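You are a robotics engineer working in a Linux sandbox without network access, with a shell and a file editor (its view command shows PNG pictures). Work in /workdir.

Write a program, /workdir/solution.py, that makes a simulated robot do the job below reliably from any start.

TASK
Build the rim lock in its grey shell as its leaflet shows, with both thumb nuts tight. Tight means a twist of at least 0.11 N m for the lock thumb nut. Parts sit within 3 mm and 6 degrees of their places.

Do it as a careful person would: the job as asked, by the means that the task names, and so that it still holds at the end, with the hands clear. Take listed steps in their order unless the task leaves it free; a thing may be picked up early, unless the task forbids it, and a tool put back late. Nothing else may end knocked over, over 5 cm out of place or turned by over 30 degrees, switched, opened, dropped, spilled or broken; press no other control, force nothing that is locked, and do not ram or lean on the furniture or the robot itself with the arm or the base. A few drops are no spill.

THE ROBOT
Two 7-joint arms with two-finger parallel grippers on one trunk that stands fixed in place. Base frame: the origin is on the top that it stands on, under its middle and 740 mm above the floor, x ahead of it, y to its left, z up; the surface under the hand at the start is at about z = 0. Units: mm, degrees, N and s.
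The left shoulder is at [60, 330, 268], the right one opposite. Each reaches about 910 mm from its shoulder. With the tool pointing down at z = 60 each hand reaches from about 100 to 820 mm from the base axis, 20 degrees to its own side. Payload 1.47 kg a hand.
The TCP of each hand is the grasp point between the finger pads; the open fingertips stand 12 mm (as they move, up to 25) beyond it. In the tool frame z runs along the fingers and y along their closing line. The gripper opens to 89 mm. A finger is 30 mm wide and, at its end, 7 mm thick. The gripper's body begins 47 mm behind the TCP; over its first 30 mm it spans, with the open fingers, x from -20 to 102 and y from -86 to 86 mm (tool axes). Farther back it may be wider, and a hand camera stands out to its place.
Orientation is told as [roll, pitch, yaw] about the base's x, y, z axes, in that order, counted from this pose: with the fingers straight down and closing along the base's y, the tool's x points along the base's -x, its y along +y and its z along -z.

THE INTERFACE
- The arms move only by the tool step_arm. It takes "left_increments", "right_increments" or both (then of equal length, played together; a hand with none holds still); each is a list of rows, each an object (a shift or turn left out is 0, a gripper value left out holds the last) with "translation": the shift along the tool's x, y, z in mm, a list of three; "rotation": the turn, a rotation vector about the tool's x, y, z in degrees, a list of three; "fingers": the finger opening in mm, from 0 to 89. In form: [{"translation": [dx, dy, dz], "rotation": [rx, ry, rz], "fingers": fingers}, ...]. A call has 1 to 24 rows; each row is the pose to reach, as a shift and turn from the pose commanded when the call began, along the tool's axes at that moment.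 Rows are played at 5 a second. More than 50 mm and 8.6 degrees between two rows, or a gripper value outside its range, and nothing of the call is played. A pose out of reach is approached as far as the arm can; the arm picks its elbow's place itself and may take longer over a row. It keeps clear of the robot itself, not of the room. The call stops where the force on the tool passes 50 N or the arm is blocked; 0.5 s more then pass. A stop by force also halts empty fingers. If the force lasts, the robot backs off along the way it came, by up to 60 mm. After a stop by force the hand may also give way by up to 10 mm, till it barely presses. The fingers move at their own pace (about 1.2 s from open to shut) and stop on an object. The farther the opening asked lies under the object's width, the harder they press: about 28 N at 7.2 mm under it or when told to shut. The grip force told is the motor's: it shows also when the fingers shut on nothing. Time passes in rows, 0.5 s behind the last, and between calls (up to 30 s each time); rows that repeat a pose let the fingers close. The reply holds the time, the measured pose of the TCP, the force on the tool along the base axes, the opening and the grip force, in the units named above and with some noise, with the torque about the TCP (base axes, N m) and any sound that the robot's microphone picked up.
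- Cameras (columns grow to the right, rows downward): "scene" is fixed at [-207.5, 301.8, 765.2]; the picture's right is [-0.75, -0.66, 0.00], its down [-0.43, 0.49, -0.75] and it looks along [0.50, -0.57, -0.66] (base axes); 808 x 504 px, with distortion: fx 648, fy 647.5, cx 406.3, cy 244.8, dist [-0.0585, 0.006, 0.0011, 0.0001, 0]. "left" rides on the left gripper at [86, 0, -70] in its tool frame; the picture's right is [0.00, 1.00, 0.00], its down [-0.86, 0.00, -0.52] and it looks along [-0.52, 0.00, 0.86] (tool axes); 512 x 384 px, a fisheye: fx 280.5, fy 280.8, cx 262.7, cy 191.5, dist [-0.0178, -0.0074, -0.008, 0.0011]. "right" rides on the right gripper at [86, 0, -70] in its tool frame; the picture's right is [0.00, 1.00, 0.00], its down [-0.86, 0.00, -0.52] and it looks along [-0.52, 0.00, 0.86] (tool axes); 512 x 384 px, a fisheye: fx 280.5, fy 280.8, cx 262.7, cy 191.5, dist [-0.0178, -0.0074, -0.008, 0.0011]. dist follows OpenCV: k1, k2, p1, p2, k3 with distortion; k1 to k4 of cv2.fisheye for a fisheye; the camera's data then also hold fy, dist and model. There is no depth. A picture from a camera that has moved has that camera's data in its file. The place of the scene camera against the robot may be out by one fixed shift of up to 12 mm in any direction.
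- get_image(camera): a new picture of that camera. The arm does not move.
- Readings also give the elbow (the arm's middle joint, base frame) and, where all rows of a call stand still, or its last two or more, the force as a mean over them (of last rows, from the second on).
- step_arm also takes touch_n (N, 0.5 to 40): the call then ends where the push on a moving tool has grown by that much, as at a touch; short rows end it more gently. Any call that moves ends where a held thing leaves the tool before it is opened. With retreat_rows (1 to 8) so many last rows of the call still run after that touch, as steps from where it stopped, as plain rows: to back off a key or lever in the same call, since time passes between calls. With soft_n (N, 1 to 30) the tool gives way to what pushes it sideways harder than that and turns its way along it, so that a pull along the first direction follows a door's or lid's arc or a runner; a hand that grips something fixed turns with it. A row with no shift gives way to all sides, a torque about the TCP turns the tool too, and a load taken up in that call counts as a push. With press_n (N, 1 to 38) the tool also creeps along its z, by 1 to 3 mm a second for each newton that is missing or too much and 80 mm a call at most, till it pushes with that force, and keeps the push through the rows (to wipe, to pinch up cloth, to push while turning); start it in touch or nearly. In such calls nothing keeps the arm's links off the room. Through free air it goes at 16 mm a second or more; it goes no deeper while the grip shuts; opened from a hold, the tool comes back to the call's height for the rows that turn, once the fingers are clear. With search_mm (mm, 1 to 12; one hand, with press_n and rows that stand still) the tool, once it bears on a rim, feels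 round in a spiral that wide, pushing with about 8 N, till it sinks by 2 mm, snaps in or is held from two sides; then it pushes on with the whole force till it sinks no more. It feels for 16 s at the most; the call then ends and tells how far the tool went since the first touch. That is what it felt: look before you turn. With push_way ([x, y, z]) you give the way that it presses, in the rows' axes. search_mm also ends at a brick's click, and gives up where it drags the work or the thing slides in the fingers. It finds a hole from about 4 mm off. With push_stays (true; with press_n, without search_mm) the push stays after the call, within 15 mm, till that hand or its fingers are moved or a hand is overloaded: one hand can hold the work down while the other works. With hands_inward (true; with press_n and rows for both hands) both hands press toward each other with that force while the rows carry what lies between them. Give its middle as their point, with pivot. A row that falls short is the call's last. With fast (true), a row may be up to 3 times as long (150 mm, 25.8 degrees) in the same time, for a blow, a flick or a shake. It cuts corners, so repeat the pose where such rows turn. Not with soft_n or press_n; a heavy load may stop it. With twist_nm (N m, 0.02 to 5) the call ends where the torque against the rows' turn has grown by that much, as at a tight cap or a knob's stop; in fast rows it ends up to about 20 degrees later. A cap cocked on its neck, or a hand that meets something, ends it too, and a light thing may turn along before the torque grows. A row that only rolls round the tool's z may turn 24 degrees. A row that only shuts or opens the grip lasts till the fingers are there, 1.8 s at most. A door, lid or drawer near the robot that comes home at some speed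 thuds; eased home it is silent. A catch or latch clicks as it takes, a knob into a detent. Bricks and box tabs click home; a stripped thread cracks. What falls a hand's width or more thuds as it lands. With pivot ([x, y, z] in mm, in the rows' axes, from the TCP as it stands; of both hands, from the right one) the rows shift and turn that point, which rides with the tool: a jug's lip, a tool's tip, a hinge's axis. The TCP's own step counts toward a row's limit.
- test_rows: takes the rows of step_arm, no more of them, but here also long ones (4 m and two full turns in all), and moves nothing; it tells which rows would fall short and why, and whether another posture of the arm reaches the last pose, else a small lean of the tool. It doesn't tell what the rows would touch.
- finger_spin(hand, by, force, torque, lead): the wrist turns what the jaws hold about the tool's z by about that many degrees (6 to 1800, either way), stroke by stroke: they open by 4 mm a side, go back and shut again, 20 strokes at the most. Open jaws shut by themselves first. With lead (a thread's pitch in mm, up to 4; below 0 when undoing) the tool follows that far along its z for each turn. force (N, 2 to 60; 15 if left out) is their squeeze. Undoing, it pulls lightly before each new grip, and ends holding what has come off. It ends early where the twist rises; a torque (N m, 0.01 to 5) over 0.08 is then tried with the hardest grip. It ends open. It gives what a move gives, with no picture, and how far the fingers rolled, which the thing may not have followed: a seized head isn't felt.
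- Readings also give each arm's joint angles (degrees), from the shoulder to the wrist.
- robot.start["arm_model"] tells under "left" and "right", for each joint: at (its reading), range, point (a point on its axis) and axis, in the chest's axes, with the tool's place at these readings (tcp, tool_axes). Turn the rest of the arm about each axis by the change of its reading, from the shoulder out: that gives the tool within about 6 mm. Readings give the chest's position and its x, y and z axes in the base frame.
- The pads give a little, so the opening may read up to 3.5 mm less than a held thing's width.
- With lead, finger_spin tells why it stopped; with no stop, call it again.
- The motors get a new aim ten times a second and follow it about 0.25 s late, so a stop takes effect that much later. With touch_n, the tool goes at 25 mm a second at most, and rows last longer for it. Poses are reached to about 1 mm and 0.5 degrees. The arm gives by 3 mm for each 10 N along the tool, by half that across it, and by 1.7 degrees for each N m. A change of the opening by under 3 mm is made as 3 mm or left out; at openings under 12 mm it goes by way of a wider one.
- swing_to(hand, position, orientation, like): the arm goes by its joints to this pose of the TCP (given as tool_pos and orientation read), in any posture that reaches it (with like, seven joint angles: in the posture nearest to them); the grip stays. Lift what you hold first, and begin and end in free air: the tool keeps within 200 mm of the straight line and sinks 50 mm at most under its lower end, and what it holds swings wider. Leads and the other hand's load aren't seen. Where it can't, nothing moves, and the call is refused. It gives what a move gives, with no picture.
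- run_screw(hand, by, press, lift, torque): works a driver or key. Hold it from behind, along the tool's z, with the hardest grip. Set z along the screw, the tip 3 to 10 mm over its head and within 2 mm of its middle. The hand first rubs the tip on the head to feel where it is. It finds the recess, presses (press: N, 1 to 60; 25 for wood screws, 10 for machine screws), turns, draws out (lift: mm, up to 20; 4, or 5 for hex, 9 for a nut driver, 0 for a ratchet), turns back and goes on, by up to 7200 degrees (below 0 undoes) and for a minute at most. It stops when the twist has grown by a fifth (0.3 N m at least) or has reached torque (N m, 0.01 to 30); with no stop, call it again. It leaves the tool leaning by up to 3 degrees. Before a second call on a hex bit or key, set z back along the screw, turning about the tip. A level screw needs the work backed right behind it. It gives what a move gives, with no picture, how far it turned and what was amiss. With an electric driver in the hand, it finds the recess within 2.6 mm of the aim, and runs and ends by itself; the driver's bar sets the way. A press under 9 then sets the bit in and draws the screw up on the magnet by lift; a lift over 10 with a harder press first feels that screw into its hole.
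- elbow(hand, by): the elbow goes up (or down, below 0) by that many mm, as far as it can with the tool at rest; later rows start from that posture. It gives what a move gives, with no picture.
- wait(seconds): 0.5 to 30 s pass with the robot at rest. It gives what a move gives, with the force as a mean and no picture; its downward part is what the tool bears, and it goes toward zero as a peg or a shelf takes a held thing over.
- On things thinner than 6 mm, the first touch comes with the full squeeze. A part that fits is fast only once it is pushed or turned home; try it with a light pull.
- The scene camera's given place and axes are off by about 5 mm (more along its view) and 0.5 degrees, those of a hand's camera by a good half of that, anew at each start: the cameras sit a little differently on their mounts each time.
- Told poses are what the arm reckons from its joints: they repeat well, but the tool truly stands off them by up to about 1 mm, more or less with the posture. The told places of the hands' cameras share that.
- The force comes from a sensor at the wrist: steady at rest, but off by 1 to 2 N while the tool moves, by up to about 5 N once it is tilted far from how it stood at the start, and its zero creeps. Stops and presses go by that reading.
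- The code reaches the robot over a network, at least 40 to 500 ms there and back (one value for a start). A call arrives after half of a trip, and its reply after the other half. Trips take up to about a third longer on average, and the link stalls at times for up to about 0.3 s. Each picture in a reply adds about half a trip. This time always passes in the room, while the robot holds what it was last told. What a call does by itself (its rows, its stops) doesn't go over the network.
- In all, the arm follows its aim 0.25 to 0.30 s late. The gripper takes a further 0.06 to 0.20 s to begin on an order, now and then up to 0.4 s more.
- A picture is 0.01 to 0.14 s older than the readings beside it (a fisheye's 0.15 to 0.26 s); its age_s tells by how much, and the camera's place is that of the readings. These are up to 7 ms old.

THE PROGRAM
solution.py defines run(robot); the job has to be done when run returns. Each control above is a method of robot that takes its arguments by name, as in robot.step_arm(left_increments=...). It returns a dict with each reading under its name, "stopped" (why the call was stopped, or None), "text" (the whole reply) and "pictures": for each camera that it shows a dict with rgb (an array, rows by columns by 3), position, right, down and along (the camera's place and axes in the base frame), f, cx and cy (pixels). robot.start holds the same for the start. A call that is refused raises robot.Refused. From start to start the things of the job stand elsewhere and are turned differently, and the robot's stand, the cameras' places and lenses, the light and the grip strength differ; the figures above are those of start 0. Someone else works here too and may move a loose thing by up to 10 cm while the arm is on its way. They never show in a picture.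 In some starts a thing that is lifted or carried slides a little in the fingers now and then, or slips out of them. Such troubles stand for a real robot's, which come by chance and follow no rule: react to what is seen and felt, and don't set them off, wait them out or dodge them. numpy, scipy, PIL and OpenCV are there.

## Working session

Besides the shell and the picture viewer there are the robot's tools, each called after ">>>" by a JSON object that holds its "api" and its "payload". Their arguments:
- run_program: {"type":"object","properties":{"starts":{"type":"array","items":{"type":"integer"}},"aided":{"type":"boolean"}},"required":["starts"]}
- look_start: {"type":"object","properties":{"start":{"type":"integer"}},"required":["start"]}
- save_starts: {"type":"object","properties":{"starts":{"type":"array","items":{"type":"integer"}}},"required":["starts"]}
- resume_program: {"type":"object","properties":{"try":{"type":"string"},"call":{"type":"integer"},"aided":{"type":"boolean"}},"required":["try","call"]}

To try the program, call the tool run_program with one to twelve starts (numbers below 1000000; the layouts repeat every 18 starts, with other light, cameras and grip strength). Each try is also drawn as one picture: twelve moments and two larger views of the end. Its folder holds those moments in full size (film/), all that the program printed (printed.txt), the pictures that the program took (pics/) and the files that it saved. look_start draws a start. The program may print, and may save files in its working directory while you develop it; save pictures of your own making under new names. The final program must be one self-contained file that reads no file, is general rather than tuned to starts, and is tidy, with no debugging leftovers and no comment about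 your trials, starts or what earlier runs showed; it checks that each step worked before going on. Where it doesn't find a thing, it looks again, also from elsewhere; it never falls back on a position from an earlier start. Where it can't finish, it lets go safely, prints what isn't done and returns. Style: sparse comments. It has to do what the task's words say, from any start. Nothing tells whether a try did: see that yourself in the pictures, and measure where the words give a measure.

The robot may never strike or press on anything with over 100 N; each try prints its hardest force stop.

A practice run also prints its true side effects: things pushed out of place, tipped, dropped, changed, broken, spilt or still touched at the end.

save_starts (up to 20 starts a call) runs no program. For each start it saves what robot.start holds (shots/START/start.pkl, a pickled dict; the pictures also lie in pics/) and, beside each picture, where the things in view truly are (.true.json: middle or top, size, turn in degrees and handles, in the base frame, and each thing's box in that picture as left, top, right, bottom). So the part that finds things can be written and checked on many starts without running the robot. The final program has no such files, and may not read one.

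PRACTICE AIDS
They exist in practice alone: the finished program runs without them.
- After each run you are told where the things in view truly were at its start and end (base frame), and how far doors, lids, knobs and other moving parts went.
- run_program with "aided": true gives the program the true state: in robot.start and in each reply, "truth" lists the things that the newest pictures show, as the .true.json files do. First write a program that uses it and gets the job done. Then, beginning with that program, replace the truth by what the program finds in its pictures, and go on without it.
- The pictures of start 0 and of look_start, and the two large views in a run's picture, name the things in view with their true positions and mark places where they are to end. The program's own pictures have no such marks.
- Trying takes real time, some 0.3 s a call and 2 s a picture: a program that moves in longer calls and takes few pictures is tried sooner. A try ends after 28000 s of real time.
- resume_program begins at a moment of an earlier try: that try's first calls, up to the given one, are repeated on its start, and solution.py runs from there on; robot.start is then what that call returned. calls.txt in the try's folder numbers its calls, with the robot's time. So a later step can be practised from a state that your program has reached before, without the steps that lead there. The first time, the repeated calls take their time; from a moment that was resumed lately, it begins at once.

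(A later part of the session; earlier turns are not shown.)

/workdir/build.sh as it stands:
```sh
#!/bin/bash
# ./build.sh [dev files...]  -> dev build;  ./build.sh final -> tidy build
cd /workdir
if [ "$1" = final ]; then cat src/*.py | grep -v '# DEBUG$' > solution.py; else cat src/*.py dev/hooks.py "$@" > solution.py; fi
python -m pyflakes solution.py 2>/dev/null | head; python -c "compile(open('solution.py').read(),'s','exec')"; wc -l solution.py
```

>>> {"api": "run_program", "payload": {"starts": [0,1,2,3,4,5,7,8,16,13,17,15], "aided": true}}

```text
start 0: the program ran to its end; ended at 260 s after 164 calls; force stops 0; side effects: none; picture: runs/021_start0/film.png
truly, at the start (base frame, mm): dead bolt middle [433.0, -25.0, 9.0], turned 108.0 degrees; brass lock lever middle [311.0, -31.0, 18.0], turned -94.0 degrees; black lock lever middle [267.0, -28.0, 18.0], turned -93.0 degrees; copper lock lever middle [215.0, -30.0, 18.0], turned -90.0 degrees; latch bolt middle [383.0, 102.0, 9.0], turned -177.0 degrees; lock follower middle [146.0, -34.0, 10.0], turned 1.0 degrees; latch spring middle [240.0, -199.0, 5.0], turned -176.0 degrees; lock cover middle [264.0, -562.0, 15.0], turned 2.0 degrees; door knob middle [178.0, -286.0, 38.0], turned -8.0 degrees; lock thumb nut middle [235.0, -358.0, 7.0], turned -152.0 degrees; lock thumb nut middle [242.0, -303.0, 7.0], turned -34.0 degrees; rim lock leaflet middle [616.0, -192.0, 133.0], turned -90.0 degrees; brass cover plate middle [390.0, 315.0, 20.0], turned -90.0 degrees
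truly, at the end (base frame, mm): dead bolt middle [317.0, -241.0, 36.0], turned -78.0 degrees; brass lock lever middle [311.0, -31.0, 18.0], turned -94.0 degrees; black lock lever middle [267.0, -28.0, 18.0], turned -93.0 degrees; copper lock lever middle [215.0, -30.0, 18.0], turned -90.0 degrees; latch bolt middle [383.0, 102.0, 9.0], turned -177.0 degrees; lock follower middle [146.0, -34.0, 10.0], turned 1.0 degrees; latch spring middle [240.0, -199.0, 5.0], turned -176.0 degrees; lock cover middle [264.0, -562.0, 15.0], turned 2.0 degrees; door knob middle [178.0, -286.0, 38.0], turned -8.0 degrees; lock thumb nut middle [235.0, -358.0, 7.0], turned -152.0 degrees; lock thumb nut middle [242.0, -303.0, 7.0], turned -34.0 degrees; rim lock leaflet middle [616.0, -192.0, 133.0], turned -90.0 degrees; black dimmer knob middle [225.0, 390.0, 17.0], turned -90.0 degrees
out of reach; trying again
out of reach; trying again
Done()

start 1: the program ran to its end; ended at 866 s after 524 calls; force stops 0; side effects: none; picture: runs/021_start1/film.png
truly, at the start (base frame, mm): dead bolt middle [376.0, 106.0, 9.0], turned 60.0 degrees; brass lock lever middle [325.0, -30.0, 18.0], turned -90.0 degrees; black lock lever middle [269.0, -21.0, 18.0], turned -92.0 degrees; copper lock lever middle [214.0, -24.0, 18.0], turned -81.0 degrees; latch bolt middle [417.0, -108.0, 9.0], turned -167.0 degrees; lock follower middle [149.0, -65.0, 10.0], turned 146.0 degrees; latch spring middle [216.0, -216.0, 5.0], turned -97.0 degrees; lock cover middle [377.0, -500.0, 20.0], turned -79.0 degrees; door knob middle [197.0, -139.0, 38.0], turned -85.0 degrees; lock thumb nut middle [119.0, -217.0, 7.0], turned -146.0 degrees; lock thumb nut middle [458.0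, -293.0, 7.0], turned -113.0 degrees; rim lock leaflet middle [609.0, -335.0, 133.0], turned -86.0 degrees; brass cover plate middle [390.0, 315.0, 20.0], turned -90.0 degrees
truly, at the end (base frame, mm): dead bolt middle [322.0, -219.0, 31.0], turned -90.0 degrees; brass lock lever middle [337.0, -214.0, 34.0], turned -115.0 degrees; black lock lever middle [269.0, -21.0, 18.0], turned -92.0 degrees; copper lock lever middle [214.0, -24.0, 18.0], turned -81.0 degrees; latch bolt middle [417.0, -108.0, 9.0], turned -167.0 degrees; lock follower middle [149.0, -65.0, 10.0], turned 146.0 degrees; latch spring middle [216.0, -216.0, 5.0], turned -97.0 degrees; lock cover middle [156.0, -626.0, 8.0], turned 180.0 degrees; door knob middle [197.0, -139.0, 38.0], turned -85.0 degrees; lock thumb nut middle [119.0, -217.0, 7.0], turned -146.0 degrees; lock thumb nut middle [458.0, -293.0, 7.0], turned -113.0 degrees; brass cover plate middle [390.0, 315.0, 20.0], turned -90.0 degrees; yellow dimmer knob middle [225.0, 286.0, 17.0], turned -90.0 degrees; blue dimmer knob middle [225.0, 338.0, 17.0], turned -90.0 degrees; black dimmer knob middle [225.0, 390.0, 17.0], turned -90.0 degrees; switch panel leaflet middle [619.0, 530.0, 133.0], turned -90.0 degrees
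stopped on the way; trying again
the brass lever is no longer where it was; trying again
stopped on the way; trying again
Missing('the brass lever is not to be found')

start 2: the program ran to its end; ended at 365 s after 225 calls; force stops 0; side effects: none; picture: runs/021_start2/film.png
truly, at the start (base frame, mm): dead bolt middle [463.0, -216.0, 9.0], turned 107.0 degrees; brass lock lever middle [322.0, -33.0, 18.0], turned -88.0 degrees; black lock lever middle [266.0, -28.0, 18.0], turned -90.0 degrees; copper lock lever middle [215.0, -30.0, 18.0], turned -90.0 degrees; latch bolt middle [211.0, 122.0, 9.0], turned 147.0 degrees; lock follower middle [252.0, -354.0, 10.0], turned -141.0 degrees; latch spring middle [218.0, -297.0, 5.0], turned 170.0 degrees; lock cover middle [247.0, -556.0, 16.0], turned -5.0 degrees; door knob middle [460.0, -396.0, 38.0], turned 126.0 degrees; lock thumb nut middle [397.0, -615.0, 7.0], turned -155.0 degrees; lock thumb nut middle [138.0, -232.0, 7.0], turned 47.0 degrees; rim lock leaflet middle [626.0, -241.0, 133.0], turned -90.0 degrees
truly, at the end (base frame, mm): dead bolt middle [322.0, -220.0, 31.0], turned -90.0 degrees; brass lock lever middle [322.0, -243.0, 27.0], turned -91.0 degrees; black lock lever middle [308.0, -242.0, 30.0], turned -90.0 degrees; copper lock lever middle [215.0, -30.0, 18.0], turned -90.0 degrees; latch bolt middle [211.0, 122.0, 9.0], turned 147.0 degrees; lock follower middle [252.0, -354.0, 10.0], turned -141.0 degrees; latch spring middle [218.0, -297.0, 5.0], turned 170.0 degrees; lock cover middle [247.0, -556.0, 16.0], turned -5.0 degrees; door knob middle [460.0, -396.0, 38.0], turned 126.0 degrees; lock thumb nut middle [397.0, -615.0, 7.0], turned -155.0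 degrees; lock thumb nut middle [138.0, -232.0, 7.0], turned 47.0 degrees; rim lock leaflet middle [626.0, -241.0, 133.0], turned -90.0 degrees; black dimmer knob middle [225.0, 390.0, 17.0], turned -90.0 degrees
Done()

start 3: the program ran to its end; ended at 753 s after 523 calls; force stops 0; side effects: none; picture: runs/021_start3/film.png
truly, at the start (base frame, mm): dead bolt middle [264.0, 81.0, 9.0], turned -143.0 degrees; brass lock lever middle [316.0, -29.0, 18.0], turned -98.0 degrees; black lock lever middle [260.0, -35.0, 18.0], turned -83.0 degrees; copper lock lever middle [215.0, -30.0, 18.0], turned -90.0 degrees; latch bolt middle [123.0, -188.0, 9.0], turned -1.0 degrees; lock follower middle [466.0, -162.0, 10.0], turned 49.0 degrees; latch spring middle [189.0, -586.0, 5.0], turned 72.0 degrees; lock cover middle [382.0, -521.0, 19.0], turned -29.0 degrees; door knob middle [460.0, -385.0, 38.0], turned -147.0 degrees; lock thumb nut middle [227.0, -344.0, 7.0], turned 120.0 degrees; lock thumb nut middle [225.0, -258.0, 7.0], turned 22.0 degrees; rim lock leaflet middle [619.0, -250.0, 133.0], turned -90.0 degrees
truly, at the end (base frame, mm): dead bolt middle [311.0, -240.0, 34.0], turned -95.0 degrees; brass lock lever middle [316.0, -29.0, 18.0], turned -98.0 degrees; black lock lever middle [260.0, -35.0, 18.0], turned -83.0 degrees; copper lock lever middle [215.0, -30.0, 18.0], turned -90.0 degrees; latch bolt middle [123.0, -188.0, 9.0], turned -1.0 degrees; lock follower middle [466.0, -162.0, 10.0], turned 49.0 degrees; latch spring middle [189.0, -586.0, 5.0], turned 72.0 degrees; lock cover middle [48.0, -626.0, 8.0], turned 162.0 degrees; door knob middle [460.0, -385.0, 38.0], turned -147.0 degrees; lock thumb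 nut middle [227.0, -344.0, 7.0], turned 120.0 degrees; lock thumb nut middle [225.0, -258.0, 7.0], turned 22.0 degrees; brass cover plate middle [390.0, 315.0, 20.0], turned -90.0 degrees; yellow dimmer knob middle [225.0, 286.0, 17.0], turned -90.0 degrees; blue dimmer knob middle [225.0, 338.0, 17.0], turned -90.0 degrees; black dimmer knob middle [225.0, 390.0, 17.0], turned -90.0 degrees; switch panel leaflet middle [619.0, 530.0, 133.0], turned -90.0 degrees
stopped on the way; trying again
the dead bolt does not go in; trying again
stopped on the way; trying again
the dead bolt is no longer where it was; trying again
Missing('the dead bolt is not to be found')

start 4: the program ran to its end; ended at 396 s after 286 calls; force stops 0; side effects: none; picture: runs/021_start4/film.png
truly, at the start (base frame, mm): dead bolt middle [381.0, 56.0, 9.0], turned -177.0 degrees; brass lock lever middle [315.0, -27.0, 18.0], turned -93.0 degrees; black lock lever middle [265.0, -32.0, 18.0], turned -84.0 degrees; copper lock lever middle [216.0, -27.0, 18.0], turned -83.0 degrees; latch bolt middle [425.0, -47.0, 9.0], turned 58.0 degrees; lock follower middle [439.0, -398.0, 10.0], turned 119.0 degrees; latch spring middle [298.0, -414.0, 5.0], turned 165.0 degrees; lock cover middle [389.0, -539.0, 17.0], turned 12.0 degrees; door knob middle [163.0, -206.0, 38.0], turned -74.0 degrees; lock thumb nut middle [244.0, -162.0, 7.0], turned -25.0 degrees; lock thumb nut middle [211.0, -288.0, 7.0], turned 52.0 degrees; rim lock leaflet middle [613.0, -294.0, 133.0], turned -90.0 degrees; brass cover plate middle [390.0, 315.0, 20.0], turned -90.0 degrees
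truly, at the end (base frame, mm): dead bolt middle [322.0, -219.0, 31.0], turned -90.0 degrees; brass lock lever middle [322.0, -243.0, 27.0], turned -89.0 degrees; black lock lever middle [322.0, -243.0, 30.0], turned -90.0 degrees; copper lock lever middle [322.0, -242.0, 33.0], turned -89.0 degrees; latch bolt middle [381.0, -205.0, 43.0], turned -89.0 degrees; lock follower middle [439.0, -398.0, 10.0], turned 119.0 degrees; latch spring middle [298.0, -414.0, 5.0], turned 165.0 degrees; lock cover middle [389.0, -539.0, 17.0], turned 12.0 degrees; door knob middle [163.0, -206.0, 38.0], turned -74.0 degrees; lock thumb nut middle [244.0, -162.0, 7.0], turned -25.0 degrees; lock thumb nut middle [211.0, -288.0, 7.0], turned 52.0 degrees; rim lock leaflet middle [613.0, -294.0, 133.0], turned -90.0 degrees; black dimmer knob middle [225.0, 390.0, 17.0], turned -90.0 degrees
Done()

start 5: the program ran to its end; ended at 304 s after 189 calls; force stops 0; side effects: none; picture: runs/021_start5/film.png
truly, at the start (base frame, mm): dead bolt middle [371.0, 168.0, 9.0], turned 15.0 degrees; brass lock lever middle [120.0, 31.0, 18.0], turned 2.0 degrees; black lock lever middle [132.0, -37.0, 18.0], turned 10.0 degrees; copper lock lever middle [130.0, -85.0, 18.0], turned 0.0 degrees; latch bolt middle [66.0, 132.0, 9.0], turned -30.0 degrees; lock follower middle [187.0, 165.0, 10.0], turned 61.0 degrees; latch spring middle [577.0, -140.0, 5.0], turned -166.0 degrees; lock cover middle [670.0, 76.0, 15.0], turned 56.0 degrees; door knob middle [355.0, -182.0, 38.0], turned 29.0 degrees; lock thumb nut middle [509.0, 42.0, 7.0], turned -141.0 degrees; lock thumb nut middle [459.0, -65.0, 7.0], turned 122.0 degrees; rim lock leaflet middle [363.0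, 320.0, 133.0], turned 2.0 degrees
truly, at the end (base frame, mm): dead bolt middle [320.0, 22.0, 31.0], turned 0.0 degrees; brass lock lever middle [343.0, 21.0, 27.0], turned 2.0 degrees; black lock lever middle [333.0, 9.0, 39.0], turned 18.0 degrees; copper lock lever middle [130.0, -85.0, 18.0], turned 0.0 degrees; latch bolt middle [66.0, 132.0, 9.0], turned -30.0 degrees; lock follower middle [187.0, 165.0, 10.0], turned 61.0 degrees; latch spring middle [577.0, -140.0, 5.0], turned -166.0 degrees; lock cover middle [670.0, 76.0, 15.0], turned 56.0 degrees; door knob middle [355.0, -182.0, 38.0], turned 29.0 degrees; lock thumb nut middle [509.0, 42.0, 7.0], turned -141.0 degrees; lock thumb nut middle [459.0, -65.0, 7.0], turned 122.0 degrees; rim lock leaflet middle [363.0, 320.0, 133.0], turned 2.0 degrees
Done()

start 7: the program ran to its end; ended at 579 s after 357 calls; force stops 0; side effects: none; picture: runs/021_start7/film.png
truly, at the start (base frame, mm): dead bolt middle [340.0, -95.0, 9.0], turned 116.0 degrees; brass lock lever middle [272.0, -128.0, 18.0], turned -83.0 degrees; black lock lever middle [225.0, -128.0, 18.0], turned -92.0 degrees; copper lock lever middle [177.0, -128.0, 18.0], turned -84.0 degrees; latch bolt middle [413.0, -243.0, 9.0], turned 102.0 degrees; lock follower middle [145.0, -413.0, 10.0], turned 16.0 degrees; latch spring middle [56.0, -93.0, 5.0], turned -28.0 degrees; lock cover middle [369.0, -673.0, 15.0], turned -76.0 degrees; door knob middle [397.0, -448.0, 38.0], turned 153.0 degrees; lock thumb nut middle [192.0, -239.0, 7.0], turned -70.0 degrees; lock thumb nut middle [436.0, -374.0, 7.0], turned 14.0 degrees; rim lock leaflet middle [565.0, -342.0, 133.0], turned -89.0 degrees; brass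 cover plate middle [340.0, 215.0, 20.0], turned -90.0 degrees
truly, at the end (base frame, mm): dead bolt middle [272.0, -319.0, 31.0], turned -90.0 degrees; brass lock lever middle [272.0, -343.0, 27.0], turned -89.0 degrees; black lock lever middle [272.0, -343.0, 30.0], turned -90.0 degrees; copper lock lever middle [272.0, -343.0, 33.0], turned -89.0 degrees; latch bolt middle [329.0, -324.0, 31.0], turned -90.0 degrees; lock follower middle [145.0, -413.0, 10.0], turned 16.0 degrees; latch spring middle [336.0, -403.0, 32.0], turned -66.0 degrees; lock cover middle [369.0, -673.0, 15.0], turned -76.0 degrees; door knob middle [397.0, -448.0, 38.0], turned 153.0 degrees; lock thumb nut middle [192.0, -239.0, 7.0], turned -70.0 degrees; lock thumb nut middle [436.0, -374.0, 7.0], turned 14.0 degrees; rim lock leaflet middle [565.0, -342.0, 133.0], turned -89.0 degrees
Done()

start 8: the program ran to its end; ended at 832 s after 544 calls; force stops 0; side effects: none; picture: runs/021_start8/film.png
truly, at the start (base frame, mm): dead bolt middle [268.0, 77.0, 9.0], turned 158.0 degrees; brass lock lever middle [318.0, -30.0, 18.0], turned -85.0 degrees; black lock lever middle [272.0, -37.0, 18.0], turned -88.0 degrees; copper lock lever middle [222.0, -37.0, 18.0], turned -75.0 degrees; latch bolt middle [509.0, 117.0, 9.0], turned 5.0 degrees; lock follower middle [105.0, -408.0, 10.0], turned -179.0 degrees; latch spring middle [137.0, -244.0, 5.0], turned -172.0 degrees; lock cover middle [429.0, -541.0, 16.0], turned -3.0 degrees; door knob middle [250.0, -383.0, 38.0], turned 104.0 degrees; lock thumb nut middle [467.0, -185.0, 7.0], turned 57.0 degrees; lock thumb nut middle [317.0, -437.0, 7.0], turned 84.0 degrees; rim lock leaflet middle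 [610.0, -232.0, 133.0], turned -85.0 degrees
truly, at the end (base frame, mm): dead bolt middle [322.0, -220.0, 31.0], turned -91.0 degrees; brass lock lever middle [321.0, -243.0, 27.0], turned -86.0 degrees; black lock lever middle [322.0, -243.0, 30.0], turned -89.0 degrees; copper lock lever middle [322.0, -243.0, 33.0], turned -89.0 degrees; latch bolt middle [379.0, -223.0, 31.0], turned -90.0 degrees; lock follower middle [105.0, -408.0, 10.0], turned -179.0 degrees; latch spring middle [383.0, -306.0, 27.0], turned -90.0 degrees; lock cover middle [429.0, -541.0, 16.0], turned -3.0 degrees; door knob middle [250.0, -383.0, 38.0], turned 104.0 degrees; lock thumb nut middle [467.0, -185.0, 7.0], turned 57.0 degrees; lock thumb nut middle [317.0, -437.0, 7.0], turned 84.0 degrees; black dimmer knob middle [225.0, 390.0, 17.0], turned -90.0 degrees
the fingers met something above the follower; trying again
stopped on the way; trying again
the fingers met something above the follower; trying again
the fingers met something above the follower; trying again
the fingers met something above the follower; trying again
stopped on the way; trying again
the fingers met something above the follower; trying again
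the fingers met something above the follower; trying again
stopped on the way; trying again
the fingers met something above the follower; trying again
the fingers met something above the follower; trying again
the fingers met something above the follower; trying again
Trouble('the follower is not in its place')

start 16: the program ran to its end; ended at 558 s after 336 calls; force stops 0; side effects: none; picture: runs/021_start16/film.png
truly, at the start (base frame, mm): dead bolt middle [397.0, -115.0, 9.0], turned 22.0 degrees; brass lock lever middle [324.0, -23.0, 18.0], turned -80.0 degrees; black lock lever middle [256.0, -21.0, 18.0], turned -91.0 degrees; copper lock lever middle [216.0, -25.0, 18.0], turned -89.0 degrees; latch bolt middle [542.0, 29.0, 9.0], turned -19.0 degrees; lock follower middle [205.0, -197.0, 10.0], turned -145.0 degrees; latch spring middle [386.0, -9.0, 5.0], turned -116.0 degrees; lock cover middle [453.0, -545.0, 16.0], turned -10.0 degrees; door knob middle [311.0, -509.0, 38.0], turned 7.0 degrees; lock thumb nut middle [366.0, -393.0, 7.0], turned 100.0 degrees; lock thumb nut middle [164.0, -468.0, 7.0], turned -81.0 degrees; rim lock leaflet middle [608.0, -236.0, 133.0], turned -86.0 degrees
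truly, at the end (base frame, mm): dead bolt middle [322.0, -219.0, 31.0], turned -90.0 degrees; brass lock lever middle [321.0, -244.0, 27.0], turned -88.0 degrees; black lock lever middle [322.0, -242.0, 30.0], turned -90.0 degrees; copper lock lever middle [321.0, -243.0, 33.0], turned -89.0 degrees; latch bolt middle [477.0, -156.0, 13.0], turned -65.0 degrees; lock follower middle [205.0, -197.0, 10.0], turned -145.0 degrees; latch spring middle [386.0, -9.0, 5.0], turned -116.0 degrees; lock cover middle [453.0, -545.0, 16.0], turned -10.0 degrees; door knob middle [311.0, -509.0, 38.0], turned 7.0 degrees; lock thumb nut middle [366.0, -393.0, 7.0], turned 100.0 degrees; lock thumb nut middle [164.0, -468.0, 7.0], turned -81.0 degrees; rim lock leaflet middle [608.0, -236.0, 133.0], turned -86.0 degrees; black dimmer knob middle [225.0, 390.0, 17.0], turned -90.0 degrees
the dead bolt is not between the fingers; trying again
Done()

start 13: the program ran to its end; ended at 749 s after 459 calls; force stops 0; side effects: none; picture: runs/021_start13/film.png
truly, at the start (base frame, mm): dead bolt middle [497.0, 11.0, 9.0], turned 6.0 degrees; brass lock lever middle [322.0, -134.0, 18.0], turned -83.0 degrees; black lock lever middle [261.0, -133.0, 18.0], turned -95.0 degrees; copper lock lever middle [208.0, -133.0, 18.0], turned -88.0 degrees; latch bolt middle [443.0, -142.0, 9.0], turned -136.0 degrees; lock follower middle [226.0, -342.0, 10.0], turned 103.0 degrees; latch spring middle [306.0, -544.0, 5.0], turned 40.0 degrees; lock cover middle [415.0, -671.0, 8.0], turned 3.0 degrees; door knob middle [191.0, -241.0, 38.0], turned 131.0 degrees; lock thumb nut middle [112.0, -446.0, 7.0], turned 149.0 degrees; lock thumb nut middle [477.0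, -518.0, 7.0], turned -63.0 degrees; rim lock leaflet middle [614.0, -339.0, 133.0], turned -91.0 degrees; brass cover plate middle [390.0, 215.0, 20.0], turned -90.0 degrees; yellow dimmer knob middle [225.0, 186.0, 17.0], turned -90.0 degrees
truly, at the end (base frame, mm): dead bolt middle [322.0, -319.0, 31.0], turned -90.0 degrees; brass lock lever middle [321.0, -343.0, 27.0], turned -87.0 degrees; black lock lever middle [322.0, -343.0, 30.0], turned -90.0 degrees; copper lock lever middle [322.0, -343.0, 33.0], turned -89.0 degrees; latch bolt middle [378.0, -324.0, 31.0], turned -90.0 degrees; lock follower middle [361.0, -362.0, 32.0], turned -89.0 degrees; latch spring middle [383.0, -406.0, 27.0], turned -89.0 degrees; lock cover middle [241.0, -386.0, 29.0], turned -90.0 degrees; door knob middle [191.0, -241.0, 38.0], turned 131.0 degrees; lock thumb nut middle [112.0, -446.0, 7.0], turned 149.0 degrees; lock thumb nut middle [477.0, -518.0, 7.0], turned -63.0 degrees; rim lock leaflet middle [614.0, -339.0, 133.0], turned -91.0 degrees
Done()

start 17: the program ran to its end; ended at 1000 s after 557 calls; force stops 0; side effects: none; picture: runs/021_start17/film.png
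truly, at the start (base frame, mm): dead bolt middle [82.0, -164.0, 9.0], turned 111.0 degrees; brass lock lever middle [333.0, -40.0, 18.0], turned -89.0 degrees; black lock lever middle [279.0, -33.0, 18.0], turned -97.0 degrees; copper lock lever middle [232.0, -39.0, 18.0], turned -88.0 degrees; latch bolt middle [431.0, -79.0, 9.0], turned 90.0 degrees; lock follower middle [436.0, 112.0, 10.0], turned -131.0 degrees; latch spring middle [204.0, -253.0, 5.0], turned -63.0 degrees; lock cover middle [395.0, -563.0, 15.0], turned -161.0 degrees; door knob middle [190.0, -143.0, 38.0], turned -24.0 degrees; lock thumb nut middle [164.0, -350.0, 7.0], turned -89.0 degrees; lock thumb nut middle [466.0, -399.0, 7.0], turned 87.0 degrees; rim lock leaflet middle [612.0, -255.0, 133.0], turned -89.0 degrees
truly, at the end (base frame, mm): dead bolt middle [322.0, -219.0, 31.0], turned -90.0 degrees; brass lock lever middle [321.0, -243.0, 27.0], turned -87.0 degrees; black lock lever middle [322.0, -243.0, 30.0], turned -90.0 degrees; copper lock lever middle [322.0, -243.0, 33.0], turned -90.0 degrees; latch bolt middle [378.0, -224.0, 31.0], turned -90.0 degrees; lock follower middle [360.0, -263.0, 32.0], turned -90.0 degrees; latch spring middle [382.0, -305.0, 27.0], turned -90.0 degrees; lock cover middle [350.0, -250.0, 50.0], turned -90.0 degrees; door knob middle [190.0, -143.0, 38.0], turned -24.0 degrees; lock thumb nut middle [164.0, -350.0, 7.0], turned -89.0 degrees; lock thumb nut middle [356.0, -194.0, 52.0], turned 138.0 degrees; rim lock leaflet middle [612.0, -255.0, 133.0], turned -89.0 degrees; black dimmer knob middle [225.0, 390.0, 17.0], turned -90.0 degrees
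there is no room for the dead bolt; trying again
Done()

start 15: the program ran to its end; ended at 902 s after 635 calls; force stops 0; side effects: none; picture: runs/021_start15/film.png
truly, at the start (base frame, mm): dead bolt middle [451.0, -81.0, 9.0], turned 38.0 degrees; brass lock lever middle [322.0, -128.0, 18.0], turned -90.0 degrees; black lock lever middle [269.0, -127.0, 18.0], turned -84.0 degrees; copper lock lever middle [212.0, -138.0, 18.0], turned -85.0 degrees; latch bolt middle [422.0, -204.0, 9.0], turned -171.0 degrees; lock follower middle [472.0, -399.0, 10.0], turned -22.0 degrees; latch spring middle [98.0, -152.0, 5.0], turned -44.0 degrees; lock cover middle [425.0, -535.0, 20.0], turned -70.0 degrees; door knob middle [155.0, -486.0, 38.0], turned 80.0 degrees; lock thumb nut middle [244.0, -478.0, 7.0], turned -157.0 degrees; lock thumb nut middle [232.0, -342.0, 7.0], turned 122.0 degrees; brass cover plate middle [390.0, 215.0, 20.0], turned -90.0 degrees; rim lock leaflet middle [619.0, -350.0, 133.0], turned -90.0 degrees; yellow dimmer knob middle [225.0, 186.0, 17.0], turned -90.0 degrees
truly, at the end (base frame, mm): dead bolt middle [322.0, -319.0, 31.0], turned -90.0 degrees; brass lock lever middle [321.0, -343.0, 27.0], turned -88.0 degrees; black lock lever middle [322.0, -343.0, 30.0], turned -90.0 degrees; copper lock lever middle [322.0, -343.0, 33.0], turned -89.0 degrees; latch bolt middle [379.0, -323.0, 31.0], turned -90.0 degrees; lock follower middle [361.0, -361.0, 32.0], turned -89.0 degrees; lock cover middle [349.0, -350.0, 50.0], turned -90.0 degrees; door knob middle [334.0, -375.0, 83.0], turned 98.0 degrees; lock thumb nut middle [353.0, -310.0, 57.0], turned -80.0 degrees; lock thumb nut middle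 [322.0, -408.0, 57.0], turned 97.0 degrees; rim lock leaflet middle [619.0, -350.0, 133.0], turned -90.0 degrees
the dead bolt is not between the fingers; trying again
Done()
```

```bash
cd /workdir && ./build.sh && wc -l src/*.py solution.py && ls runs | tail -30
```

```text
1653 solution.py
   101 src/a_geom.py
   130 src/b_shape.py
   217 src/c_view.py
   135 src/d_colour.py
    92 src/d_parts.py
    83 src/d_table.py
   147 src/e_arm.py
   147 src/f_bench.py
   189 src/g_find.py
   377 src/h_work.py
  1653 solution.py
  3271 total
018_start5
018_start6
018_start7
018_start8
018_start9
019_start12
020_start10
020_start11
020_start12
020_start13
020_start14
020_start15
020_start16
020_start17
020_start6
020_start7
020_start8
020_start9
021_start0
021_start1
021_start13
021_start15
021_start16
021_start17
021_start2
021_start3
021_start4
021_start5
021_start7
021_start8
```

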